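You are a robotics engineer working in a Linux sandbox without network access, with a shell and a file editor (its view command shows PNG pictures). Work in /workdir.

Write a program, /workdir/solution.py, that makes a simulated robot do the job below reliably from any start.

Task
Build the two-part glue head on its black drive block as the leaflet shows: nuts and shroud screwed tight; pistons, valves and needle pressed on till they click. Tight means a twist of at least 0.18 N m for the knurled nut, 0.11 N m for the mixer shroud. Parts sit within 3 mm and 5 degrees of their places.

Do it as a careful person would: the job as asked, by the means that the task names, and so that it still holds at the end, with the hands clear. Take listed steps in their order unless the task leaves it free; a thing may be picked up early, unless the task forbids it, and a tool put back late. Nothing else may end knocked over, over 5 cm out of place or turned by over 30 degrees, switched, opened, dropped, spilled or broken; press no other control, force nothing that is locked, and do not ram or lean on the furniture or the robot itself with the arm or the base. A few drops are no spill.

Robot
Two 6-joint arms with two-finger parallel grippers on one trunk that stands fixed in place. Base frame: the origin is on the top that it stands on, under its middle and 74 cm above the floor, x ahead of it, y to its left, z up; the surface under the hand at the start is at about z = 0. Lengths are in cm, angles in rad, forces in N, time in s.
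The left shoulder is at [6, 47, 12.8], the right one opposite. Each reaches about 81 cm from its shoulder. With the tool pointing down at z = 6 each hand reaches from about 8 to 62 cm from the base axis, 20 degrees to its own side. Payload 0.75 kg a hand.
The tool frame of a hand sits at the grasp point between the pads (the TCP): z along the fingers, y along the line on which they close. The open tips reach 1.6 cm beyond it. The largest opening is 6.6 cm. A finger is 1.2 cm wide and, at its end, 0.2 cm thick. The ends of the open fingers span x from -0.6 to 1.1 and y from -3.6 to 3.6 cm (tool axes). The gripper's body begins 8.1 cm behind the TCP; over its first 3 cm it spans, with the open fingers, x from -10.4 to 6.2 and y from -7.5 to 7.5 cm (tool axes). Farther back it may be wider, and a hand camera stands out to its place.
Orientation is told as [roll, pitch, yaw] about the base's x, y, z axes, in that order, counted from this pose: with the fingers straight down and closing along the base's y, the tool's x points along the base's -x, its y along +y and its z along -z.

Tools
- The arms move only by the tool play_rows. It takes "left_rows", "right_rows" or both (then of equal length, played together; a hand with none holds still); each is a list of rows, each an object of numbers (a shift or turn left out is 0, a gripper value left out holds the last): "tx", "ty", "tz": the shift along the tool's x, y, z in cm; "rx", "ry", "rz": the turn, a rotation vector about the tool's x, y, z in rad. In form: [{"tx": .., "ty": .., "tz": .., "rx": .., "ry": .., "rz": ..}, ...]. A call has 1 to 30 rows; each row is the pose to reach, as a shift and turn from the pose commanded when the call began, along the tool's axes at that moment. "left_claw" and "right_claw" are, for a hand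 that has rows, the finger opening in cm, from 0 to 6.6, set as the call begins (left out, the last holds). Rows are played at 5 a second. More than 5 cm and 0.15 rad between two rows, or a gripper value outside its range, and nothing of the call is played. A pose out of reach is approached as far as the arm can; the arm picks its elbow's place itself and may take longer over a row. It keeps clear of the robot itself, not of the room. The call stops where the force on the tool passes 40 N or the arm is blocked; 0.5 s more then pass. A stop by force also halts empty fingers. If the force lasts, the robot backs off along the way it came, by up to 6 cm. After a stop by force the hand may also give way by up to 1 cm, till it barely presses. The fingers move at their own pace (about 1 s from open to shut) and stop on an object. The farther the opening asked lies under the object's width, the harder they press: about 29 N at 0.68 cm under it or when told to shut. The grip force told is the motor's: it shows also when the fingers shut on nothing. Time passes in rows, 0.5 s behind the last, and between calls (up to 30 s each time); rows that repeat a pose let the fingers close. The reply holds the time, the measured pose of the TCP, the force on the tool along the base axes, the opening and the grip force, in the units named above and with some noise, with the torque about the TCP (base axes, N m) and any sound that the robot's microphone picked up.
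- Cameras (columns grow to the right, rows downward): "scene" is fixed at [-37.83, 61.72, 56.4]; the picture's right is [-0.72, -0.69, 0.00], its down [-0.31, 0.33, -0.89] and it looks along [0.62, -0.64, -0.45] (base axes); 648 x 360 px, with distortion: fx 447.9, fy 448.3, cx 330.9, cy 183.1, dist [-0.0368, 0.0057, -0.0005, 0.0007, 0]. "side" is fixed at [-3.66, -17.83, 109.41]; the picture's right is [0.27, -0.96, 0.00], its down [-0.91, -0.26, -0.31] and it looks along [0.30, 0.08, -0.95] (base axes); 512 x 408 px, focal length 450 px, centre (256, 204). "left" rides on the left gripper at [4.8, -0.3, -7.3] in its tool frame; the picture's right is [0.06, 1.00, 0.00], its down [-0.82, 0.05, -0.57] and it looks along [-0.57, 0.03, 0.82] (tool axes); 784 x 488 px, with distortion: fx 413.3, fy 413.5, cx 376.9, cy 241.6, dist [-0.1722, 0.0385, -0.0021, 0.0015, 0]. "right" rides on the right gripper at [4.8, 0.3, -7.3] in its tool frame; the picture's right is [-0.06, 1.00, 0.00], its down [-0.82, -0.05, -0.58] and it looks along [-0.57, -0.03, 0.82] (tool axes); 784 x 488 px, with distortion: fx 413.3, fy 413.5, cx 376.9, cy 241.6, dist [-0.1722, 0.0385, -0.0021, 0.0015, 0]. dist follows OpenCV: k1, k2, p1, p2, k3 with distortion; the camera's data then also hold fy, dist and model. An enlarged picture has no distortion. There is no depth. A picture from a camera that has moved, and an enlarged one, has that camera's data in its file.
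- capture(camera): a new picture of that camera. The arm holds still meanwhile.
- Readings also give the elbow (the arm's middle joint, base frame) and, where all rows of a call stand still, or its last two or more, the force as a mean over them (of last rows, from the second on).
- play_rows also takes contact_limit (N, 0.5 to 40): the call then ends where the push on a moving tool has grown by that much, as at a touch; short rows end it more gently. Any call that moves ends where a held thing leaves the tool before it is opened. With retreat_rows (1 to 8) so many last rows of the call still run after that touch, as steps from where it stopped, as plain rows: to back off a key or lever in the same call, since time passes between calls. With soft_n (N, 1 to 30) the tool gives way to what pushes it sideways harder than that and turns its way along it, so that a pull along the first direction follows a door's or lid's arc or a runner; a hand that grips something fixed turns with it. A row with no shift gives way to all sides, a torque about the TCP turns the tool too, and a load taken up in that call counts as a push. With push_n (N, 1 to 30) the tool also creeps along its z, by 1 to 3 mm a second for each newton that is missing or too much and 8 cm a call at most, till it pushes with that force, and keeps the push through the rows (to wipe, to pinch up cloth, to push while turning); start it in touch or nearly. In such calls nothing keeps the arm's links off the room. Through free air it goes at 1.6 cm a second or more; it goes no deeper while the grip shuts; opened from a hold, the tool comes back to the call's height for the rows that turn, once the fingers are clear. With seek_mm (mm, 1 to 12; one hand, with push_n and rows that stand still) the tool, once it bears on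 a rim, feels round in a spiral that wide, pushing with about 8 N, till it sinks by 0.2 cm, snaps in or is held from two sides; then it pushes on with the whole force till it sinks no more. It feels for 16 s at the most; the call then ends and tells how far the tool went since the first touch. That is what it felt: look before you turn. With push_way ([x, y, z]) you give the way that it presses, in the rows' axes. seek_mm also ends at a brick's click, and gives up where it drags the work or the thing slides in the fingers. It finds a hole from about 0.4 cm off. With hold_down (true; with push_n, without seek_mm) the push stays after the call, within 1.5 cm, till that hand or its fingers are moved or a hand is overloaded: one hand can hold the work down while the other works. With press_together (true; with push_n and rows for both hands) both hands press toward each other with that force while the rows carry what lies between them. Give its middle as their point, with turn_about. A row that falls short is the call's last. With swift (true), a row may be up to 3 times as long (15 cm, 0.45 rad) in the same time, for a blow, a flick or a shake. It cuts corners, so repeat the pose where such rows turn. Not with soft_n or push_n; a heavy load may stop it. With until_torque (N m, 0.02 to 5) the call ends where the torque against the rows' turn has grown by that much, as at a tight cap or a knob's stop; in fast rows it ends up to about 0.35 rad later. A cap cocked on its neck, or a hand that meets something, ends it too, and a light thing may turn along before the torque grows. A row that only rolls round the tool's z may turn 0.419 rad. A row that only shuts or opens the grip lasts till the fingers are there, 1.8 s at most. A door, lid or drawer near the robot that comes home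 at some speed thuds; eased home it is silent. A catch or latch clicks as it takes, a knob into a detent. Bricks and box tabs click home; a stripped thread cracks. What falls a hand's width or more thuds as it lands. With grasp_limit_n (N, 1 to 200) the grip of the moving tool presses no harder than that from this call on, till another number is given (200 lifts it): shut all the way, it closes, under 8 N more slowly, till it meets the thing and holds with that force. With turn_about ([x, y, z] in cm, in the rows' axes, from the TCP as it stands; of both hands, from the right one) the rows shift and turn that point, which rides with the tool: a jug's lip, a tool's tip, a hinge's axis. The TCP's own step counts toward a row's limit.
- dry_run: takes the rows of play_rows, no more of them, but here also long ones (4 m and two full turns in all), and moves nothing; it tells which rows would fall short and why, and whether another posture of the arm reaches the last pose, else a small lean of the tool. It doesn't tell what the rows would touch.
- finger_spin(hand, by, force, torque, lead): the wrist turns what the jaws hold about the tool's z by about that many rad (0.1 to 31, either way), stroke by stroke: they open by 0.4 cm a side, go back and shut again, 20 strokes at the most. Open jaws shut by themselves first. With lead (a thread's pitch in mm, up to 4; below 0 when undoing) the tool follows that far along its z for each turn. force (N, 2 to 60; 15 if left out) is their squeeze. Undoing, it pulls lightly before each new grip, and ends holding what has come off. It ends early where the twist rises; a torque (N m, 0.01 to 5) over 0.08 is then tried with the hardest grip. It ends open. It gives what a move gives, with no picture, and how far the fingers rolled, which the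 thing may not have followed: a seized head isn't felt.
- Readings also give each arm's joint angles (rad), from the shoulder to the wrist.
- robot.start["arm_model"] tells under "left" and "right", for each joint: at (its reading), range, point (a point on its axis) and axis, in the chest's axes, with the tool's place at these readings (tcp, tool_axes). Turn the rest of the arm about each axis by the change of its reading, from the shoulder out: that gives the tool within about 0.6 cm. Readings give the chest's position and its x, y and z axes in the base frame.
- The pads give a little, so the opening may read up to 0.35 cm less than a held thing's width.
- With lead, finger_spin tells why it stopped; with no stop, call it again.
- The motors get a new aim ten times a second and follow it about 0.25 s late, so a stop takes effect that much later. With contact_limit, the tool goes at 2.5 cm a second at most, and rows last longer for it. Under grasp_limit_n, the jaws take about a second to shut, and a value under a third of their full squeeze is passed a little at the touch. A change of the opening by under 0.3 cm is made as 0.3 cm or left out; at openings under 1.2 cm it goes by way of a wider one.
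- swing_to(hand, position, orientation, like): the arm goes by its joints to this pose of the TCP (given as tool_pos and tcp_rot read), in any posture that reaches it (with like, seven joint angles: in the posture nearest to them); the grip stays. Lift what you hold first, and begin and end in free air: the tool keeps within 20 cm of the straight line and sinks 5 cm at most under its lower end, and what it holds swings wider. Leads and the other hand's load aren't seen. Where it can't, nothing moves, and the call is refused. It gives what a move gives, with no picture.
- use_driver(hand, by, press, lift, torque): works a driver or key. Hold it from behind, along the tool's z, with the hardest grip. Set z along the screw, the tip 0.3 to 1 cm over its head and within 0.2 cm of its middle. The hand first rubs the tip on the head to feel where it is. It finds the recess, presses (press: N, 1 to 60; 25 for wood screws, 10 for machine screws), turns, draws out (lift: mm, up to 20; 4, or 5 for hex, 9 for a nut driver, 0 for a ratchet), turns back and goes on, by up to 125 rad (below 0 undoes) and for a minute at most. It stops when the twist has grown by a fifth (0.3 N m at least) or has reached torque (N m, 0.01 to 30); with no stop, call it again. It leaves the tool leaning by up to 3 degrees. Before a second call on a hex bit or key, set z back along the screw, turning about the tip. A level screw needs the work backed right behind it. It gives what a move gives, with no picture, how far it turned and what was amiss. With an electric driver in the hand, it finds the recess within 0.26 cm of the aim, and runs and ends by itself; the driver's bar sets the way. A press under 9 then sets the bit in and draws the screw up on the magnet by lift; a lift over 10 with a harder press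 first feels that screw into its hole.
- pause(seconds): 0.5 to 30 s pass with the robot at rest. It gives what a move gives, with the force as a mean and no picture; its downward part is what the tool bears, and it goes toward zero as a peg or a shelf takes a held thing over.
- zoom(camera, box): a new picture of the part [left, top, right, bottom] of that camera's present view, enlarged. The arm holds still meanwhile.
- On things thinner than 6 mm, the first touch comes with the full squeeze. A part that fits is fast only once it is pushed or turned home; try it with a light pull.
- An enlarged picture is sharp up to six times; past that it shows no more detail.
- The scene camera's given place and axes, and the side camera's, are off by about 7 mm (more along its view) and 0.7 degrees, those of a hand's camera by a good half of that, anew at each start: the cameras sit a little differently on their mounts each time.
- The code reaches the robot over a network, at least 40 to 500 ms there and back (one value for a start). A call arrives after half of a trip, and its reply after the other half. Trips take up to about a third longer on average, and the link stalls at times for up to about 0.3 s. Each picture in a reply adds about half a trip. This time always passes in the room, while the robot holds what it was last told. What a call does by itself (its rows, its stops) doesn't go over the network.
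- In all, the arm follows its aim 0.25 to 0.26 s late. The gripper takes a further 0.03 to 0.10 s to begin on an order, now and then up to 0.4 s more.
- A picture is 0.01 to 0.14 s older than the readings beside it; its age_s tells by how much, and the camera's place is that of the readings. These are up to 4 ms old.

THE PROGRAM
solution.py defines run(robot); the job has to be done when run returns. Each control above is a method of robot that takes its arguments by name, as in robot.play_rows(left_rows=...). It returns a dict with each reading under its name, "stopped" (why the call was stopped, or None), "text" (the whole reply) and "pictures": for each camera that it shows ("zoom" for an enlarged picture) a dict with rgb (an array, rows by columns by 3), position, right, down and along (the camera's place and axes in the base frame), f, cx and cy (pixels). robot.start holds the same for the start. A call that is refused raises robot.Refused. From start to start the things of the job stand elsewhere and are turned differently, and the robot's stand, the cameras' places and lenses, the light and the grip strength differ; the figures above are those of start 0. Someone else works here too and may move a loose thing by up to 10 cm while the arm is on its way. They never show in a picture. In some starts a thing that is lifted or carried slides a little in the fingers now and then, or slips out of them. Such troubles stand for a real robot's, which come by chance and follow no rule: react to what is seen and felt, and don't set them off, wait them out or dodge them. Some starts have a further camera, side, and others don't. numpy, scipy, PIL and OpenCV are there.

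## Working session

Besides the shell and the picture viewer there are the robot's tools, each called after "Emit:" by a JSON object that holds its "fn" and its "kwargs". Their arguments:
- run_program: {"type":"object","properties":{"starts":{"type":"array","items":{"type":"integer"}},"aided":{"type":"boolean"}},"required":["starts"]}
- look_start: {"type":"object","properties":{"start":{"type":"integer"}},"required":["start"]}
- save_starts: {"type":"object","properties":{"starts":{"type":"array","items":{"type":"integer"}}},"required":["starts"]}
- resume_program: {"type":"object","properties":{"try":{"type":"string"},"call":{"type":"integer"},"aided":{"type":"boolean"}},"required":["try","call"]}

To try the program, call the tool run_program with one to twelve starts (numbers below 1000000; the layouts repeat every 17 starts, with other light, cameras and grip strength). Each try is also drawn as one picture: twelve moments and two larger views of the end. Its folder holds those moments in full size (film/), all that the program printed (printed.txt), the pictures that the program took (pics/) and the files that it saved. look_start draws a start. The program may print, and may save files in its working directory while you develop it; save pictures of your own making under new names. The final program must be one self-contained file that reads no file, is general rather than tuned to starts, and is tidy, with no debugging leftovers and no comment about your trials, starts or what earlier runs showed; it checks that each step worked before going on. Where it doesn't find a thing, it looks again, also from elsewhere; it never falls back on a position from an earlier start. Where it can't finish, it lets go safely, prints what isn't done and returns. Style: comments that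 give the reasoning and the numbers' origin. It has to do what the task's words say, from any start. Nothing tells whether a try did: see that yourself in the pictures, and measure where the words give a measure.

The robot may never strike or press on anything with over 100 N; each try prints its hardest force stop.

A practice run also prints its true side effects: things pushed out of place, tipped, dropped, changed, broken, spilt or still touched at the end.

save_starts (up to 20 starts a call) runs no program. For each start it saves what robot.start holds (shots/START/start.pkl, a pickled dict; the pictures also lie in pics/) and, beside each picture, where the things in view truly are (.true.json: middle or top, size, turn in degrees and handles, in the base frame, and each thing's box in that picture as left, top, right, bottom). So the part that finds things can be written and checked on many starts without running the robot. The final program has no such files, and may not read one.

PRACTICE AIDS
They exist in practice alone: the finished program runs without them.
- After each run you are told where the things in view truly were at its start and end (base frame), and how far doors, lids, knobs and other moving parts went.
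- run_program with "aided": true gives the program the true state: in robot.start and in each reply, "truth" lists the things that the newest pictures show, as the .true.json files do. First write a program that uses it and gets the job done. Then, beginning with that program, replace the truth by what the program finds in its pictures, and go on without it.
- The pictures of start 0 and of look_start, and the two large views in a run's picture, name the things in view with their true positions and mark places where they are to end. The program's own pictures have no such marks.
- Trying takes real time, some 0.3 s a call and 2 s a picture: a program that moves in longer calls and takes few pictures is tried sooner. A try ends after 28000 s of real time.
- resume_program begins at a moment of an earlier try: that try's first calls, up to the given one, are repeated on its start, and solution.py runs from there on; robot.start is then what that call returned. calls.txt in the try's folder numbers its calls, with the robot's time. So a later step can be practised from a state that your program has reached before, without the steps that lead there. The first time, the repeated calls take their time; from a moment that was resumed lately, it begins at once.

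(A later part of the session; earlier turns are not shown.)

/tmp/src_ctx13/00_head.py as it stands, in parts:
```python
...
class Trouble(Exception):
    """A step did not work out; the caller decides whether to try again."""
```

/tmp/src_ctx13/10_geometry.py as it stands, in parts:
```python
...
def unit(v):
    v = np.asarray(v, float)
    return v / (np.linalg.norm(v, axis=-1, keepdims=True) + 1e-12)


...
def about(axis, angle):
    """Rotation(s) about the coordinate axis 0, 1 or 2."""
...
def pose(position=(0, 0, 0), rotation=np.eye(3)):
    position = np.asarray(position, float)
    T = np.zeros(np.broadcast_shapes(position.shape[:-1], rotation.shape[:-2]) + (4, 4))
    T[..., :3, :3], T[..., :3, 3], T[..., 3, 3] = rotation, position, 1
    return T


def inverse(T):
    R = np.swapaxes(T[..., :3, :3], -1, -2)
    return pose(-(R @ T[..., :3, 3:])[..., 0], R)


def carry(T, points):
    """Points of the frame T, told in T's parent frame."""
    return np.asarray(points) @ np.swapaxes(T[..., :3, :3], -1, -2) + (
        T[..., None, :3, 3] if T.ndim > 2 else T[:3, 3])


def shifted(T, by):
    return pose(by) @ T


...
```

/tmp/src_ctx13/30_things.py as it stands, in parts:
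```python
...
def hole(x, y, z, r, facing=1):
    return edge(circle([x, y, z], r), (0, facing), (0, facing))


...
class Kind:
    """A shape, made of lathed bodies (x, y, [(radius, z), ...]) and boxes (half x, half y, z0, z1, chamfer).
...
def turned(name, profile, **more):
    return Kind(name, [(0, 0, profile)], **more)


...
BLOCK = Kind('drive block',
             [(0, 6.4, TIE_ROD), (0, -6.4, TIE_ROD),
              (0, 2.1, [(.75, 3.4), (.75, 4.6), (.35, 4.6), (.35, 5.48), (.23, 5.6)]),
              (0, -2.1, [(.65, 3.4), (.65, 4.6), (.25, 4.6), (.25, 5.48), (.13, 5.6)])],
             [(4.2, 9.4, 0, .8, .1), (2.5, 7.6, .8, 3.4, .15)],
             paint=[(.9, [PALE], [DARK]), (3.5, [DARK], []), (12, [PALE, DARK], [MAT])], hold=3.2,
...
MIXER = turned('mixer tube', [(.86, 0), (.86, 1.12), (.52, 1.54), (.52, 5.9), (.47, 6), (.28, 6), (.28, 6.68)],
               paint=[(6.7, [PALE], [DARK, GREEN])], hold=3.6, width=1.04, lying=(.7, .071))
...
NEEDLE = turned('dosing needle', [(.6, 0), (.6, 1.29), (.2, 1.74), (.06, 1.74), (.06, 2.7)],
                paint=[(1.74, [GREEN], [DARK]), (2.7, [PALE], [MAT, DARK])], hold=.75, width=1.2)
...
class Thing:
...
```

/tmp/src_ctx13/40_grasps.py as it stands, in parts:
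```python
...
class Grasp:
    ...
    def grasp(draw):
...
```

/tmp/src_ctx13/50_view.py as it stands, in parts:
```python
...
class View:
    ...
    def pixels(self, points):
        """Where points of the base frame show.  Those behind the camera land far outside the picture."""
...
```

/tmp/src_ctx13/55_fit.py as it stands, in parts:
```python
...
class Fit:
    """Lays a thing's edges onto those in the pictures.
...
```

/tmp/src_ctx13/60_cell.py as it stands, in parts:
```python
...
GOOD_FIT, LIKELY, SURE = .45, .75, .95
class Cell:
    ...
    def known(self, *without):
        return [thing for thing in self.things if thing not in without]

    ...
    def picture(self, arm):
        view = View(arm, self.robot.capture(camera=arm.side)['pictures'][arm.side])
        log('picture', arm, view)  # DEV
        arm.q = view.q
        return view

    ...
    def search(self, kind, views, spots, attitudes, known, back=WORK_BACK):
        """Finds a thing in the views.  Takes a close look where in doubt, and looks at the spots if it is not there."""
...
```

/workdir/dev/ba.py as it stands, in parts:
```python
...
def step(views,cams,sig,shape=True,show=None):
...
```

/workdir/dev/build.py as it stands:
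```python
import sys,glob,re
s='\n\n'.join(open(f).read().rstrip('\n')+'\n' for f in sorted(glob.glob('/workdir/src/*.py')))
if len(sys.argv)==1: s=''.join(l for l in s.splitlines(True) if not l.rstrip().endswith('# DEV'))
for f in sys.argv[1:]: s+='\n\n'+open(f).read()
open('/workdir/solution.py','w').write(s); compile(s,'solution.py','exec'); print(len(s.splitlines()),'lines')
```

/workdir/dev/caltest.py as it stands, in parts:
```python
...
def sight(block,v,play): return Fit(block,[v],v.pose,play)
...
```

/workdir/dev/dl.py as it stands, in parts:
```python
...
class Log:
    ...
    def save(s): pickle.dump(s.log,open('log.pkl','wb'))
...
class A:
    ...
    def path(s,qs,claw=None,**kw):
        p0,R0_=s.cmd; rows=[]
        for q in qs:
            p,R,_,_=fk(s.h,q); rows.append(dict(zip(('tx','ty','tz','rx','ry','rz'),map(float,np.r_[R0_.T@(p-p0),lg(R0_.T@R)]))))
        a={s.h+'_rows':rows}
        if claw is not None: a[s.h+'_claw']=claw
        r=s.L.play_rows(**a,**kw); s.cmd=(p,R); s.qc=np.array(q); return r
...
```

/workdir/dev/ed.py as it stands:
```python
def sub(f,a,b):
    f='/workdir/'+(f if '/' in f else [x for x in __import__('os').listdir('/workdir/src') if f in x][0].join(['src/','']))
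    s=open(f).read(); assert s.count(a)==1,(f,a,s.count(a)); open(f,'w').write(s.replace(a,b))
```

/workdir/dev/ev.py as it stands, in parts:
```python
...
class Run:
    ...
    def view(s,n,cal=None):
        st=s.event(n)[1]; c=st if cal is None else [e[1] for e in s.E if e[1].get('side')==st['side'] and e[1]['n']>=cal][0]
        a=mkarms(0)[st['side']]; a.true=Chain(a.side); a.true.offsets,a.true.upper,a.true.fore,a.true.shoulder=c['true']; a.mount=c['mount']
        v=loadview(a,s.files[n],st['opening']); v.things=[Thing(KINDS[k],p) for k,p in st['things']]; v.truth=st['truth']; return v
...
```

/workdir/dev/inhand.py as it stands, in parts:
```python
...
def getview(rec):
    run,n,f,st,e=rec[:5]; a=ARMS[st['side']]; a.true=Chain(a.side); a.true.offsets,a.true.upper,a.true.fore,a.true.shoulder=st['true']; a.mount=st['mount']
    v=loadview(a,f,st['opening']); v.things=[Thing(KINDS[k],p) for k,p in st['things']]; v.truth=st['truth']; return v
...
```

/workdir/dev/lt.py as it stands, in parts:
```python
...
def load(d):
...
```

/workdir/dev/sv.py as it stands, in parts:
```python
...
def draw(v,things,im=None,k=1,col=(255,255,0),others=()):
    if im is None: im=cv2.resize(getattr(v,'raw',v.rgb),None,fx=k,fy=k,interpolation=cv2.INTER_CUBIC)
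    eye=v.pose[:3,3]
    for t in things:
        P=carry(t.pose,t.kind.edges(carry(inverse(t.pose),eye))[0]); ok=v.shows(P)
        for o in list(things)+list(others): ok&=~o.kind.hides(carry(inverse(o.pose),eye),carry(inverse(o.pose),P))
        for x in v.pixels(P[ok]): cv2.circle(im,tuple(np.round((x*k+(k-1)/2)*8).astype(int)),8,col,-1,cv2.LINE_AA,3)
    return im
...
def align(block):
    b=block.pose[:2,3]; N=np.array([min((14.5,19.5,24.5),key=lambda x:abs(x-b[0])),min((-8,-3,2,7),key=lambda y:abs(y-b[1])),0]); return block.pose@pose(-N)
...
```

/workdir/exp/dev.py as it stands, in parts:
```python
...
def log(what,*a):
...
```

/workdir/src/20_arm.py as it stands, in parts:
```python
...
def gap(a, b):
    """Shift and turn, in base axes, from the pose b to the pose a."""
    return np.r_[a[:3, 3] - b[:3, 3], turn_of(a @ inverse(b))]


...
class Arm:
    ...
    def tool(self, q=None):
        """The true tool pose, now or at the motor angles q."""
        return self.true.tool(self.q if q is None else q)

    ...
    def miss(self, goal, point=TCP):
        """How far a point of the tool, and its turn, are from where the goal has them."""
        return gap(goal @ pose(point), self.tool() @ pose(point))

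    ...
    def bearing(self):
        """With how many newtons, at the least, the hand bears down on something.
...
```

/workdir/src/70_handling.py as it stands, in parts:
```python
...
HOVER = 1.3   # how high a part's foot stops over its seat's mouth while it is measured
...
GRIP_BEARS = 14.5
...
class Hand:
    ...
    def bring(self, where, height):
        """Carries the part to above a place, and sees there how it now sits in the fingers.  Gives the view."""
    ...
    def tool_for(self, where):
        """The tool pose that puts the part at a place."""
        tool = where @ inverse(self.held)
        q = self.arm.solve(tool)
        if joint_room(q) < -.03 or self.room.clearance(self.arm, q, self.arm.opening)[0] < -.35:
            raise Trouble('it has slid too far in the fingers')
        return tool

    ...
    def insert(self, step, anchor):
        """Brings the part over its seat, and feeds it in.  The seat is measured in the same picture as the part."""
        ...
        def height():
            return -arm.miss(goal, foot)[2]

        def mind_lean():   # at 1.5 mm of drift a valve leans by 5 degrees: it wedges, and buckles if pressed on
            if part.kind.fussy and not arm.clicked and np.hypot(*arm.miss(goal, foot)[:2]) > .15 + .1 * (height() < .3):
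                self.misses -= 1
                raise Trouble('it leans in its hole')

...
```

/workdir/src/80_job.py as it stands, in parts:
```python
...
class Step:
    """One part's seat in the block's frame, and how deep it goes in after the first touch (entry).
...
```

```bash
cd /workdir && cp -r src /tmp/src_ctx14 && cat dev/ed.py && cat > /tmp/e.py <<'EOF'
import sys; sys.path.insert(0,'/workdir/dev')
from ed import sub
sub('70_handling','''        part = Thing(self.part.kind, view.tool @ self.held)
        pinch = pose(carry(part.pose, Z * self.plan.grasp.hold), view.tool[:3, :3])
        fit = Fit(part, [view], pinch, [.15, .05, .1, .015, .02, .015], starts=32)
        for play in [.4, .05, .55, .015, .02, .015], [.35, .05, .45, .015, .22, .015]:
            wide = Fit(part, [view], pinch, play, starts=128)
            if wide.quality > fit.quality + .045:   # more than the added freedom gains by chance
                fit = wide
        log('in hand', self.part, fit, view)  # DEV
        return fit
''','''        kind, where = self.part.kind, view.tool @ self.held
        pinch = pose(carry(where, Z * self.plan.grasp.hold), view.tool[:3, :3])
        best = near = Fit(Thing(kind, where), [view], pinch, [.15, .05, .1, .015, .02, .015], starts=32)
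        needed = near.quality + .04
        for swivel in 0, .55, -.55:
            guess = Thing(kind, pinch @ pose(rotation=about(1, swivel)) @ inverse(pinch) @ where)
            wide = Fit(guess, [view], pinch, [.35, .05, .45, .015, .22, .015], starts=128)
            # A freer fit gains by chance, the more the farther it strays, and by turning edges out of sight.
            strayed = np.linalg.norm(gap(wide.pose, near.pose).reshape(2, 3), axis=1) @ [.15, .25]
            worth = wide.quality * min(wide.amount / (near.amount + 1e-9) + .1, 1) - min(strayed, .1)
            if worth > needed:
                best, needed = wide, worth
        log('in hand', self.part, best, view)  # DEV
        return best
''')
sub('70_handling',"(.2 if self.part.kind is MIXER else .33)","(.2 if self.part.kind is MIXER else .38)")
EOF
python3 /tmp/e.py; grep -n "def gap" -A8 src/*.py
cat > /tmp/g.py <<'EOF'
import sys; sys.path.insert(0,'/workdir/dev')
from inhand import *
D=pickle.load(open('/workdir/dev/inhand.pkl','rb'))
ims=[]
for run,n in ('040_start4',174),('040_start4',226),('040_start7',642):
    rec=next(r for r in D if r[0]==run and r[1]==n); e=rec[4]; v=getview(rec); part=Thing(KINDS[e['kind']],e['prior'])
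    k=2; c=v.pixels(part.middle)*k
    im=draw(v,[part],k=k); x,y=c.astype(int); ims.append(im[y-200:y+200,x-200:x+200])
Image.fromarray(np.concatenate(ims,1)).save('/tmp/a.png')
EOF
OMP_NUM_THREADS=1 python3 /tmp/g.py; awk '$1>=150 && $1<=270' runs/040_start4/log.txt | grep -v "find" | cut -c1-150 | head -30
```

```text
def sub(f,a,b):
    f='/workdir/'+(f if '/' in f else [x for x in __import__('os').listdir('/workdir/src') if f in x][0].join(['src/','']))
    s=open(f).read(); assert s.count(a)==1,(f,a,s.count(a)); open(f,'w').write(s.replace(a,b))
src/20_arm.py:10:def gap(a, b):
src/20_arm.py-11-    """Shift and turn, in base axes, from the pose b to the pose a."""
src/20_arm.py-12-    return np.r_[a[:3, 3] - b[:3, 3], turn_of(a @ inverse(b))]
src/20_arm.py-13-
src/20_arm.py-14-
src/20_arm.py-15-def plus(T, way):
src/20_arm.py-16-    """The pose T after such a shift and turn."""
src/20_arm.py-17-    return pose(T[:3, 3] + way[..., :3], turn(way[..., 3:]) @ T[:3, :3])
src/20_arm.py-18-
153   gripped 1.8 [ 0.02 -0.    0.09] B 1
157 DROP small piston [34.96  3.59  7.81] 0.0
158 TROUBLE Lost('it slipped out of the fingers')
165 PLAN small piston [34.37  4.19  0.95] right lean -68  cost 5.8 (2.5 1.5) seat
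167   before q 0.74 a 48 [-0.07  0.02  0.08] [-0.   0.7  0.3] err [0.06 0.01 0.03] tilt 89/90 
171   gripped 1.79 [-0.01 -0.12 -0.05] B 1
174   in hand q 0.24 a 57 [ 0.09  0.   -1.57] [-0.   0.4  0. ] err [ 0.05 -1.53  0.27] tilt 0/1 
174 TROUBLE Trouble('it is not seen in the fingers')
176   in hand q 0.25 a 57 [ 0.09 -0.   -1.57] [ 0.1  0.2 -0.4] err [ 0.09 -1.53  0.25] tilt 0/1 
176 TROUBLE Trouble('it is not seen in the fingers')
186 TROUBLE Trouble('it is not seen in the fingers')
186 PLAN small piston [34.44  4.21  1.03] right lean -68  cost 6.1 (2.6 1.6) seat
188   before q 0.75 a 39 [ 0.    0.19 -0.03] [-0.   0.8  0.3] err [ 0.05  0.04 -0.  ] tilt 90/90 
200   gripped 1.8 [ 0.07 -0.11  0.03] B 1
203   in hand q 0.15 a 57 [-0.15  0.01 -1.33] [ 0.1  0.  -0.3] err [ 0.09 -1.28  0.4 ] tilt 1/0 
203 TROUBLE Trouble('it is not seen in the fingers')
205   in hand q 0.27 a 57 [-0.05  0.07 -1.5 ] [ 0.   0.6 -0.1] err [ 0.03 -1.47  0.39] tilt 1/0 
205 TROUBLE Trouble('it is not seen in the fingers')
216 TROUBLE Trouble('it is not seen in the fingers')
216 PLAN small piston [34.53  4.04  1.  ] right lean -68  cost 6.8 (2.9 2.1) seat
218   before q 0.77 a 49 [-0.13 -0.4   0.01] [-0.   0.2  0.2] err [0.07 0.05 0.01] tilt 90/90 
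223   gripped 1.81 [ 0.05 -0.09 -0.08] B 1
226   in hand q 0.28 a 57 [ 0.14 -0.   -1.53] [ 0.   0.4 -0.1] err [ 0.04 -1.57  0.19] tilt 0/1 
226 TROUBLE Trouble('it is not seen in the fingers')
228   in hand q 0.15 a 59 [-0.11 -0.07  0.05] [-0.   0.   0.1] err [ 0.14 -0.02 -0.13] tilt 0/1 
228 TROUBLE Trouble('it is not seen in the fingers')
238 TROUBLE Trouble('it is not seen in the fingers')
238 PLAN small piston [34.45  4.45  1.01] right lean -68  cost 7.9 (3.9 2.2) seat
240   before q 0.78 a 49 [-0.17  0.06 -0.02] [-0.  -0.1 -0.2] err [ 0.05  0.08 -0.01] tilt 90/90 
243   gripped 1.8 [-0.05 -0.02 -0.04] B 0
```

View /tmp/a.png

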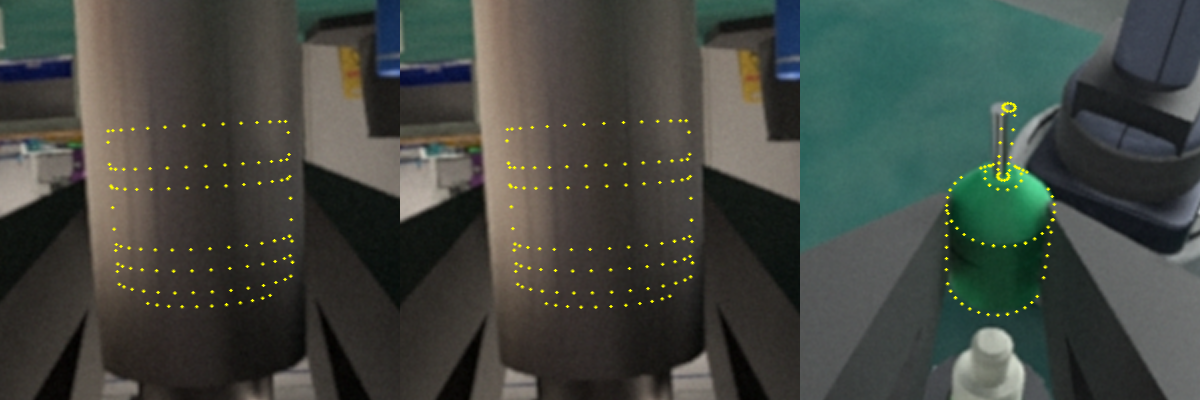

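```bash
cd /workdir && python3 dev/build.py exp/dev.py && cat > dev/needle4.py <<'EOF'
from needle3 import *
def nozzle(p):
    top,sh,c1,r1,rt,tip,c2,r0=p
    return Kind('nozzle',[(0,0,[(1.06,0),(1.06,top)]),(0,0,[(r0,top-.5),(r0,sh-c1),(r1,sh),(rt,sh),(rt,tip-c2),(rt-c2,tip)])],marks=[hole(0,0,top,.61)])
V=[]
for rec in D:
    run,n,f,st,e=rec; v=getview(rec); B=next(t for t in v.things if t.kind is BLOCK); A=align(B)
    tr={o['name']:carry(A,np.array(o['centre'])) for o in v.truth}
    if 'dosing needle' not in tr or e['quality']<.5 or e['play'][0]>.2: continue
    N=Thing(NEEDLE,e['pose']); s=unit((N.middle-v.pose[:3,3])*[1,1,0]); F=np.array([s,np.cross(Z,s),Z])
    V.append((run,n,v,B,N,F,N.middle-tr['dosing needle'],v.pose[2,1]<0))
def go(p,play=(.2,.2,.12),sel=None,starts=48):
    K=nozzle(p); rows=[]
    for run,n,v,B,N,F,en,up in (V if sel is None else V[::sel]):
        T=Thing(K,B.pose@pose(12.13*Z)); fit=Fit(T,[v],v.pose,[*play,.004,.004,.004],[N],starts=starts)
        em=carry(fit.pose,7*Z)-carry(T.pose,7*Z); rows.append((up,fit.quality,fit.amount,*F@em,*F@(en-em)))
    return np.array(rows)
if __name__=='__main__':
    p=np.array([5.6,6.83,.1,.47,.28,7.51,.08,.52]); best=go(p,sel=2,starts=16)[:,1].mean(); print(best)
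    for rnd,st in enumerate((.04,.02)):
      for i in range(8):
        for d in st,-st:
            while True:
                q=p.copy(); q[i]+=d/(2 if i in(4,7) else 1)
                if min(q[2],q[6])<.01: break
                s=go(q,sel=2,starts=16)[:,1].mean()
                if s<=best+.001: break
                p,best=q,s
      print(p,best)
    R=go(p)
    for (run,n,*_),r in zip(V,R):
        if r[1]<.45 or np.abs(r[6:]).max()>.17: print(run,n,r)
    for up in 0,1:
        X_=R[R[:,0]==up][:,1:]; print(up,len(X_),'median',np.median(X_,0),'\n   sd',X_.std(0))
EOF
cd dev && time OMP_NUM_THREADS=1 python3 needle4.py
```

```text
2240 lines
0.4894739064576424
[5.64 6.83 0.1  0.43 0.28 7.51 0.08 0.52] 0.5021077495858681
[5.62 6.83 0.1  0.43 0.29 7.51 0.08 0.53] 0.5150272335103467
032_start34 680 [ 1.    0.42 59.74  0.07 -0.   -0.08 -0.03  0.05 -0.06]
032_start35 566 [ 1.    0.43 58.29 -0.    0.03 -0.1  -0.18 -0.01  0.13]
032_start36 528 [ 0.    0.35 42.26  0.11 -0.01 -0.03 -0.19  0.05 -0.04]
032_start39 517 [ 1.    0.5  58.58  0.12 -0.01 -0.19 -0.25  0.03  0.27]
032_start39 531 [ 1.    0.47 59.24  0.12  0.01 -0.22 -0.31 -0.    0.32]
032_start40 599 [ 0.    0.55 40.22  0.1  -0.07 -0.06 -0.21  0.04 -0.05]
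032_start44 522 [ 0.    0.62 38.49  0.06 -0.02 -0.04 -0.17 -0.01 -0.13]
032_start45 604 [ 1.    0.45 56.42  0.09 -0.02 -0.18 -0.21  0.08  0.23]
033_start48 532 [ 0.    0.43 39.04  0.14  0.03 -0.06 -0.12 -0.05 -0.08]
033_start51 545 [ 1.    0.35 64.07  0.1   0.03 -0.19 -0.06 -0.03  0.06]
033_start52 562 [ 1.    0.44 60.    0.01 -0.04 -0.15 -0.12  0.05  0.11]
033_start56 541 [ 1.    0.4  69.32 -0.02  0.   -0.22 -0.12 -0.04  0.02]
035_start53 543 [ 0.    0.46 48.08  0.11 -0.06 -0.05 -0.25  0.01 -0.08]
035_start58 553 [ 1.    0.43 57.79  0.06 -0.08 -0.23 -0.15  0.05  0.2 ]
035_start64 561 [ 0.    0.66 34.88  0.06  0.03 -0.03 -0.2  -0.08 -0.05]
035_start65 543 [ 0.    0.41 37.66  0.14  0.03 -0.07 -0.26  0.   -0.04]
035_start70 557 [ 0.    0.25 30.33  0.08 -0.09 -0.12 -0.29 -0.   -0.05]
036_start69 572 [ 1.    0.4  58.16  0.02 -0.02 -0.23 -0.15 -0.01  0.17]
036_start72 583 [ 0.    0.61 48.24  0.17 -0.05 -0.05 -0.25  0.03 -0.08]
036_start73 544 [ 1.    0.4  55.69  0.11 -0.07 -0.11 -0.09  0.05  0.13]
036_start74 528 [ 0.    0.33 30.66  0.04 -0.04 -0.11 -0.27 -0.01 -0.05]
036_start75 473 [ 0.    0.68 47.25  0.11  0.   -0.01 -0.17 -0.05 -0.16]
036_start79 560 [ 1.    0.46 60.13  0.13 -0.06 -0.19 -0.16  0.08  0.19]
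039_start11 677 [ 1.    0.42 57.22  0.11 -0.04 -0.19 -0.14  0.02  0.23]
039_start2 690 [ 0.    0.28 31.41  0.21  0.   -0.11 -0.33  0.03  0.01]
039_start6 837 [ 0.    0.37 25.9   0.02 -0.   -0.17 -0.15 -0.01 -0.17]
040_start1 661 [ 1.    0.47 62.54  0.03 -0.01 -0.19 -0.13  0.05  0.19]
040_start12 713 [ 0.    0.61 47.26  0.12 -0.03 -0.   -0.27  0.03 -0.03]
040_start15 724 [ 0.    0.21 43.99  0.07  0.09  0.32 -0.13  0.02 -0.7 ]
040_start23 627 [ 1.    0.43 59.28  0.06 -0.01 -0.14 -0.11  0.    0.14]
040_start5 685 [ 0.    0.51 26.89  0.12  0.04 -0.24 -0.25 -0.06  0.03]
041_start100 523 [ 0.    0.53 48.47  0.12 -0.02 -0.04 -0.2   0.   -0.05]
041_start102 572 [ 0.    0.65 46.13  0.05  0.08 -0.03 -0.17 -0.08 -0.04]
041_start103 547 [ 1.    0.39 60.11  0.02 -0.05 -0.16 -0.13  0.07  0.06]
041_start96 529 [ 1.    0.51 56.09  0.11 -0.04 -0.24 -0.19  0.02  0.27]
041_start97 560 [ 0.    0.68 48.9   0.17 -0.02  0.01 -0.22  0.05 -0.06]
041_start98 798 [ 0.    0.57 30.14  0.1   0.07  0.01 -0.2  -0.04 -0.1 ]
041_start99 559 [ 0.    0.39 45.94  0.12 -0.   -0.04 -0.15 -0.05 -0.07]
044_start104 583 [ 0.    0.28 27.64  0.12 -0.08 -0.13 -0.21  0.11 -0.01]
044_start105 559 [ 0.    0.59 48.84  0.15 -0.01 -0.08 -0.25  0.02 -0.03]
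044_start106 563 [ 0.    0.59 50.23  0.1  -0.06  0.   -0.18  0.07 -0.14]
044_start107 585 [ 1.    0.38 65.32  0.05 -0.03 -0.11 -0.09  0.03  0.01]
044_start108 554 [ 0.    0.1  47.21  0.09 -0.16  0.22 -0.29  0.07 -0.6 ]
044_start108 573 [ 0.    0.36 27.02  0.05 -0.15 -0.39 -0.29  0.08 -0.02]
044_start108 647 [ 0.    0.3  31.11 -0.04  0.09  0.2  -0.2  -0.22 -0.53]
044_start108 704 [ 0.    0.12 38.85  0.05 -0.14  0.07 -0.21  0.04 -0.45]
044_start108 777 [ 0.    0.14 30.48 -0.05  0.19  0.14 -0.2  -0.26 -0.49]
0 66 median [ 0.59 40.53  0.08 -0.   -0.05 -0.15  0.01 -0.07] 
   sd [0.15 7.39 0.05 0.06 0.11 0.08 0.06 0.14]
1 21 median [ 0.43 59.24  0.06 -0.02 -0.19 -0.14  0.03  0.16] 
   sd [0.04 3.36 0.06 0.04 0.05 0.06 0.04 0.09]
real	0m17.684s
user	0m17.367s
sys	0m0.213s
```

```bash
cd /workdir && for k in "large" "small" "resin" "hardener" "manifold" "knurled" "check" "mixer tube" "mixer shroud"; do echo "== $k"; python3 dev/needle.py '03[2-689]_* 04*' "$k" 2>&1 | grep "^lean" | cut -c1-130; done
```

```text
== large
lean -68 2 troubles 2 anchor ok 2 err [-0.02 -0.06 -0.15] lat 50/90 [0.12 0.16]
lean -55 5 troubles 5 anchor ok 5 err [-0.1   0.    0.23] lat 50/90 [0.1  0.13]
lean 0 56 troubles 4 anchor ok 56 err [-0.01 -0.01 -0.11] lat 50/90 [0.05 0.08]
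lean 12 25 troubles 0 anchor ok 25 err [-0.02  0.   -0.15] lat 50/90 [0.05 0.09]
lean 24 8 troubles 0 anchor ok 8 err [-0.03 -0.01 -0.16] lat 50/90 [0.05 0.06]
lean 35 6 troubles 0 anchor ok 6 err [-0.01  0.01 -0.18] lat 50/90 [0.04 0.05]
lean 55 1 troubles 0 anchor ok 1 err [-0.01  0.01 -0.16] lat 50/90 [0.01 0.01]
== small
lean -68 2 troubles 2 anchor ok 2 err [-0.14  0.06 -0.17] lat 50/90 [0.15 0.17]
lean -45 3 troubles 0 anchor ok 3 err [-0.16 -0.04 -0.18] lat 50/90 [0.18 0.18]
lean -35 1 troubles 0 anchor ok 1 err [-0.15 -0.05 -0.15] lat 50/90 [0.16 0.16]
lean -24 1 troubles 0 anchor ok 1 err [-0.03  0.08 -0.17] lat 50/90 [0.09 0.09]
lean 0 45 troubles 1 anchor ok 45 err [-0.01  0.01 -0.11] lat 50/90 [0.04 0.1 ]
lean 12 19 troubles 1 anchor ok 19 err [ 0.01  0.   -0.11] lat 50/90 [0.06 0.07]
lean 24 21 troubles 1 anchor ok 21 err [-0.02  0.01 -0.14] lat 50/90 [0.05 0.09]
lean 35 1 troubles 0 anchor ok 1 err [ 0.03 -0.01 -0.1 ] lat 50/90 [0.03 0.03]
lean 45 2 troubles 0 anchor ok 2 err [ 0.07  0.02 -0.12] lat 50/90 [0.09 0.11]
== resin
lean 0 48 troubles 1 anchor ok 48 err [ 0.   -0.06 -0.14] lat 50/90 [0.07 0.11]
lean 12 13 troubles 0 anchor ok 13 err [-0.02 -0.03 -0.17] lat 50/90 [0.05 0.07]
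lean 24 22 troubles 0 anchor ok 22 err [-0.01  0.03 -0.17] lat 50/90 [0.05 0.08]
lean 35 2 troubles 0 anchor ok 2 err [-0.03  0.01 -0.22] lat 50/90 [0.1  0.12]
lean 45 4 troubles 0 anchor ok 4 err [-0.06  0.01 -0.23] lat 50/90 [0.07 0.11]
lean 55 4 troubles 0 anchor ok 4 err [ 0.01 -0.03 -0.18] lat 50/90 [0.05 0.06]
lean 68 1 troubles 0 anchor ok 1 err [ 0.1  -0.01 -0.15] lat 50/90 [0.1 0.1]
== hardener
lean -68 1 troubles 0 anchor ok 1 err [-0.05  0.15 -0.02] lat 50/90 [0.16 0.16]
lean -35 1 troubles 0 anchor ok 1 err [ 0.02  0.02 -0.12] lat 50/90 [0.03 0.03]
lean 0 45 troubles 0 anchor ok 45 err [-0.01  0.07 -0.17] lat 50/90 [0.08 0.11]
lean 12 28 troubles 0 anchor ok 28 err [-0.02 -0.01 -0.15] lat 50/90 [0.05 0.09]
lean 24 3 troubles 0 anchor ok 3 err [-0.06  0.01 -0.19] lat 50/90 [0.06 0.07]
lean 35 8 troubles 0 anchor ok 8 err [ 0.02  0.05 -0.2 ] lat 50/90 [0.06 0.09]
lean 45 4 troubles 0 anchor ok 4 err [ 0.03  0.03 -0.15] lat 50/90 [0.04 0.08]
lean 55 3 troubles 0 anchor ok 3 err [ 0.    0.06 -0.16] lat 50/90 [0.06 0.1 ]
lean 68 1 troubles 0 anchor ok 1 err [ 0.    0.14 -0.12] lat 50/90 [0.14 0.14]
== manifold
lean -35 1 troubles 0 anchor ok 1 err [-0.01 -0.02 -0.17] lat 50/90 [0.02 0.02]
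lean -12 1 troubles 0 anchor ok 0 err [-0.06  0.08 -0.23] lat 50/90 [0.1 0.1]
lean 0 87 troubles 0 anchor ok 11 err [-0.02  0.01 -0.17] lat 50/90 [0.05 0.1 ]
lean 12 8 troubles 0 anchor ok 1 err [ 0.01 -0.04 -0.17] lat 50/90 [0.06 0.09]
lean 24 11 troubles 0 anchor ok 0 err [-0.03 -0.01 -0.17] lat 50/90 [0.07 0.11]
lean 35 10 troubles 0 anchor ok 4 err [-0.03  0.03 -0.2 ] lat 50/90 [0.08 0.1 ]
== knurled
lean -55 2 troubles 0 anchor ok 2 err [ 0.12  0.04 -0.11] lat 50/90 [0.13 0.19]
lean -35 1 troubles 0 anchor ok 1 err [-0.03 -0.02 -0.06] lat 50/90 [0.04 0.04]
lean -12 5 troubles 0 anchor ok 5 err [-0.03  0.04 -0.13] lat 50/90 [0.07 0.12]
lean 0 98 troubles 4 anchor ok 98 err [-0.01  0.01 -0.11] lat 50/90 [0.06 0.1 ]
lean 12 20 troubles 0 anchor ok 20 err [-0.01 -0.01 -0.1 ] lat 50/90 [0.07 0.14]
lean 24 37 troubles 2 anchor ok 37 err [-0.01  0.   -0.12] lat 50/90 [0.06 0.09]
lean 35 28 troubles 3 anchor ok 28 err [ 0.01  0.02 -0.14] lat 50/90 [0.06 0.09]
lean 45 15 troubles 0 anchor ok 15 err [ 0.    0.02 -0.13] lat 50/90 [0.06 0.1 ]
lean 68 8 troubles 0 anchor ok 8 err [-0.02 -0.01 -0.15] lat 50/90 [0.05 0.1 ]
== check
lean 0 246 troubles 43 anchor ok 238 err [-0.02  0.01 -0.1 ] lat 50/90 [0.05 0.1 ]
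lean 55 1 troubles 1 anchor ok 1 err [ 0.   -0.04 -0.13] lat 50/90 [0.04 0.04]
lean 68 1 troubles 1 anchor ok 1 err [ 0.01  0.04 -0.12] lat 50/90 [0.04 0.04]
== mixer tube
lean -24 4 troubles 0 anchor ok 4 err [ 0.01  0.04 -0.23] lat 50/90 [0.07 0.08]
lean 0 56 troubles 1 anchor ok 56 err [-0.01  0.01 -0.2 ] lat 50/90 [0.05 0.1 ]
lean 12 20 troubles 0 anchor ok 20 err [-0.01 -0.01 -0.3 ] lat 50/90 [0.04 0.09]
lean 68 8 troubles 0 anchor ok 8 err [ 0.02  0.   -0.17] lat 50/90 [0.08 0.11]
== mixer shroud
lean -55 3 troubles 0 anchor ok 0 err [-0.1   0.   -0.12] lat 50/90 [0.11 0.15]
lean 12 1 troubles 0 anchor ok 1 err [ 0.03 -0.1  -0.05] lat 50/90 [0.1 0.1]
lean 35 1 troubles 0 anchor ok 1 err [-0.01 -0.04 -0.21] lat 50/90 [0.04 0.04]
lean 45 57 troubles 1 anchor ok 57 err [-0.02  0.   -0.24] lat 50/90 [0.05 0.09]
lean 55 2 troubles 0 anchor ok 2 err [-0.06  0.03 -0.27] lat 50/90 [0.06 0.09]
lean 68 24 troubles 0 anchor ok 24 err [-0.04 -0.01 -0.24] lat 50/90 [0.06 0.1 ]
```

```bash
cd /workdir && cat > /tmp/s.py <<'EOF'
import glob,re,sys,numpy as np,collections
S=collections.defaultdict(list)
for f in sorted(glob.glob('/workdir/runs/03[2-689]_*/log.txt')+glob.glob('/workdir/runs/04*/log.txt')):
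    kind=None; seg=[]
    for l in open(f):
        m=re.search(r'PLAN (\w+ \w+|manifold)',l)
        if 'in hand' in l or m or 'TROUBLE' in l or 'DONE' in l:
            if seg: S[kind,'bad' if 'TROUBLE' in l else 'ok'].append(max(seg))
            seg=[]
        if m: kind=m[1]
        m=re.match(r'\d+ +(down|shove|press \d+) \[(.*?)\].*B (-?\d+)',l)
        if m and 'CLICK' not in l: x=np.array(m[2].split(),float); seg.append(np.hypot(*x[:2]))
for k in sorted(S): print(k,len(S[k]),np.percentile(S[k],[50,90,97,100]).round(2))
EOF
python3 /tmp/s.py
```

```text
('check valve', 'bad') 58 [0.21 0.45 0.67 1.14]
('check valve', 'ok') 223 [0.08 0.15 0.22 0.42]
('dosing needle', 'bad') 22 [0.25 0.62 0.73 0.81]
('dosing needle', 'ok') 85 [0.09 0.14 0.16 0.2 ]
('hardener barrel', 'ok') 94 [0.09 0.26 0.32 0.81]
('knurled nut', 'bad') 16 [0.14 0.24 0.29 0.34]
('knurled nut', 'ok') 208 [0.07 0.15 0.19 0.39]
('large piston', 'bad') 31 [0.11 0.24 0.29 0.42]
('large piston', 'ok') 96 [0.1  0.16 0.21 0.22]
('manifold', 'ok') 118 [0.11 0.18 0.21 0.24]
('mixer shroud', 'bad') 1 [0.09 0.09 0.09 0.09]
('mixer shroud', 'ok') 87 [0.13 0.25 0.3  0.38]
('mixer tube', 'bad') 1 [0.28 0.28 0.28 0.28]
('mixer tube', 'ok') 88 [0.08 0.19 0.25 0.29]
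('resin barrel', 'bad') 1 [1.34 1.34 1.34 1.34]
('resin barrel', 'ok') 94 [0.12 0.25 0.52 0.65]
('small piston', 'bad') 11 [0.11 0.27 0.27 0.27]
('small piston', 'ok') 93 [0.08 0.16 0.21 0.39]
```

```bash
cd /workdir && cat > /tmp/e.py <<'EOF'
import sys; sys.path.insert(0,'/workdir/dev')
from ed import sub
sub('30_things','''PEG_BOARD = Kind(''','''NOZZLE = turned('top of the shroud, with the tip of the mixer', marks=[hole(0, 0, 1.87, .61)], profile=[
    (1.06, 0), (1.06, 1.87), (.52, 1.87), (.52, 3), (.43, 3.1), (.28, 3.1), (.28, 3.7), (.2, 3.78)])
NOZZLE_BELOW_NEEDLE = 2.94
PEG_BOARD = Kind(''')
sub('70_handling','''    def insert(self, step, anchor):
        """Brings the part over its seat, and feeds it in.  The seat is measured in the same picture as the part."""
        arm, part, seat = self.arm, self.part, self.plan.goal
        view = self.bring(seat, step.entry + HOVER)
        others = self.cell.known(part) + [Thing(part.kind, view.tool @ self.held)]
        fit = Fit(anchor, [view], view.pose, [.1, .1, .1, .004, .004, .004], others)
        log('anchor', anchor, fit, view)  # DEV
        if fit.quality > GOOD_FIT - .1:
            seat = fit.pose @ inverse(anchor.pose) @ seat
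        # After two misses the measurement is in doubt, most of all along the line of sight.
        aside = unit(view.pose[:3, 2] * [1, 1, 0]) * .16 * (0, 0, 1, -1)[self.misses % 4]
        self.misses += 1
        goal, foot = self.tool_for(shifted(seat, aside)), self.held[:3, 3]
''','''    def aim(self, step, anchor):
        """Brings the part near its seat, and gives the seat as measured by an anchor in the same picture."""
        part, seat = self.part, self.plan.goal
        sight = (seat @ self.plan.grasp.pose @ self.arm.mount)[:3, 2]
        ahead = unit(sight * [1, 1, 0])
        if part.kind is NEEDLE and sight[2] > -.3:
            # A camera that looks level sees only the top of the build, and needs to stand low and back for that.
            # So far from the postures that were calibrated, the arm is up to 5 mm off.
            view = self.bring(shifted(seat, -2.5 * ahead), step.entry + .3)
            anchor, others, play = Thing(NOZZLE, shifted(seat, -NOZZLE_BELOW_NEEDLE * Z)), [], .25
        else:
            view = self.bring(seat, step.entry + HOVER)
            others, play = self.cell.known(part), .1
        others.append(Thing(part.kind, view.tool @ self.held))
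        fit = Fit(anchor, [view], view.pose, [play, play, .1, .004, .004, .004], others, starts=64)
        log('anchor', anchor, fit, view)  # DEV
        if fit.quality > GOOD_FIT - .1:
            seat = fit.pose @ inverse(anchor.pose) @ seat
        # After two misses the measurement is in doubt, most of all along the line of sight.
        return shifted(seat, ahead * .16 * (0, 0, 1, -1)[self.misses % 4])

    def insert(self, step, anchor):
        """Feeds the part into its seat, and lets go of it there."""
        arm, part = self.arm, self.part
        goal, foot = self.tool_for(self.aim(step, anchor)), self.held[:3, 3]
        self.misses += 1
''')
sub('70_handling','''        def mind_lean():   # at 1.5 mm of drift a valve leans by 5 degrees: it wedges, and buckles if pressed on
            if part.kind.fussy and not arm.clicked and np.hypot(*arm.miss(goal, foot)[:2]) > .15 + .1 * (height() < .3):
                self.misses -= 1
                raise Trouble('it leans in its hole')
''','''        def mind_drift():
            drift = np.hypot(*arm.miss(goal, foot)[:2]) * (step.clicks and not arm.clicked)
            # At 1.5 mm of drift a valve leans by 5 degrees: it wedges, and buckles if pressed on.
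            if part.kind.fussy and drift > .15 + .1 * (height() < .3):
                self.misses -= 1
                raise Trouble('it leans in its hole')
            if drift > .3:
                raise Trouble('it slides off its seat')
''')
sub('70_handling','''            mind_lean()
''','''            mind_drift()
''')
sub('70_handling','''height() < -.2 or step.stays and arm.bearing() > GRIP_BEARS''','''height() < -.2 or arm.bearing() > GRIP_BEARS''')
sub('80_job','''Step(NEEDLE, 0, 18.8, .9, True)''','''Step(NEEDLE, 0, 18.8, .92, True)''')
EOF
python3 /tmp/e.py; sed -n 1,60p src/56_find.py
```

```text
# ---------------------------------------------------------------- finding a thing

# How far back things are looked for.  Only a part that rolls gets behind the robot's post, where the
# pale floor beyond the table's edge may look like one.
WORK_BACK, TABLE_BACK = -3, -14


@functools.lru_cache(maxsize=None)
def template(kind, attitude):
    """Points by turns just under a resting thing's top and on the table round it, and what each colour counts there.

    Gives the thing's pose too; its hold lies over the origin.
    """
    rest = resting(kind, [0, 0], 0, attitude)
    rest = shifted(rest, carry(rest, Z * kind.hold) * [-1, -1, 0])
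    solid, rims = Room([Thing(kind, rest, 0)]), carry(rest, kind.rims[:, 0])
    random = np.random.default_rng(0)
    inside = random.uniform(rims.min(0), rims.max(0), (20000, 3))
    inside = inside[(solid.distance(inside) < -.12) & (solid.distance(inside + .45 * Z) > 0)]
    ground = random.uniform(rims.min(0) - 2, rims.max(0) + 2, (6000, 3)) * [1, 1, 0]
    off = solid.distance(ground[:, None] + np.outer(np.linspace(0, min(rims[:, 2].max(), 5), 15), Z)).min(1)
    ground = ground[np.abs(off - .4 - .03 * kind.radius) < .15]
    ground = ground[~kind.hides(carry(inverse(rest), 500 * Z), carry(inverse(rest), ground))]
    points = np.stack([some[scattered(some, 32, some.mean(0)[None])] for some in (inside, ground)], 1).reshape(-1, 3)
    counts = np.zeros((len(points), UNKNOWN + 1), np.float32)
    for row, height in zip(counts[::2], carry(inverse(rest), points[::2])[:, 2]):
        own, allowed = kind.coat(height)
        row[:UNKNOWN], row[allowed], row[own] = -1, .3, 1
    counts[1::2, MAT] = 1
    counts[1::2, [BLUE] + [colour for _, own, _ in kind.paint for colour in own]] = -1   # blue: it is on a bin
    counts[1::2, DARK] *= .3   # may be its shadow
    return rest, points.astype(np.float32), counts


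def colour_scores(kind, attitude, places, views, colours, count):
    """How well the colours in the views fit the template's first points at each of these level poses."""
    _, points, counts = template(kind, attitude)
    points = carry(places, points[:count])
    total, known = np.zeros((2, len(places)))
    for view, image in zip(views, colours):
        near = (np.abs(view.pixels(places[:, :3, 3]) - view.centre) < view.centre + 20 * kind.radius).all(1)
        seen = pick(image, view.pixels(points[near]), UNKNOWN)
        total[near] += counts[np.arange(count), seen].sum(1)
        known[near] += (seen != UNKNOWN).sum(1)
    return total / (known + count)


def floor_under(places, known):
    """The height of the table, or of the flat top of a known thing, at these places.  NaN inside the leaflet."""
    heights = np.zeros(len(places))
    for thing in known:
        if thing.kind is LEAFLET:   # it is folded like a tent, with a floor
            x, y, _ = carry(inverse(pose(thing.pose[:3, 3], about(2, heading_of(thing.pose[:3, 2])))), places).T
            heights[(x > 0) & (np.abs(y) < 22)] = np.nan
        elif thing.pose[2, 2] > .99:
            local = np.abs(carry(inverse(thing.pose), places * [1, 1, 0]))
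            for hx, hy, _, top, _ in thing.kind.boxes:
                heights = np.maximum(heights, (local[:, 0] < hx) * (local[:, 1] < hy) * (top + thing.pose[2, 3]))
    return heights
```

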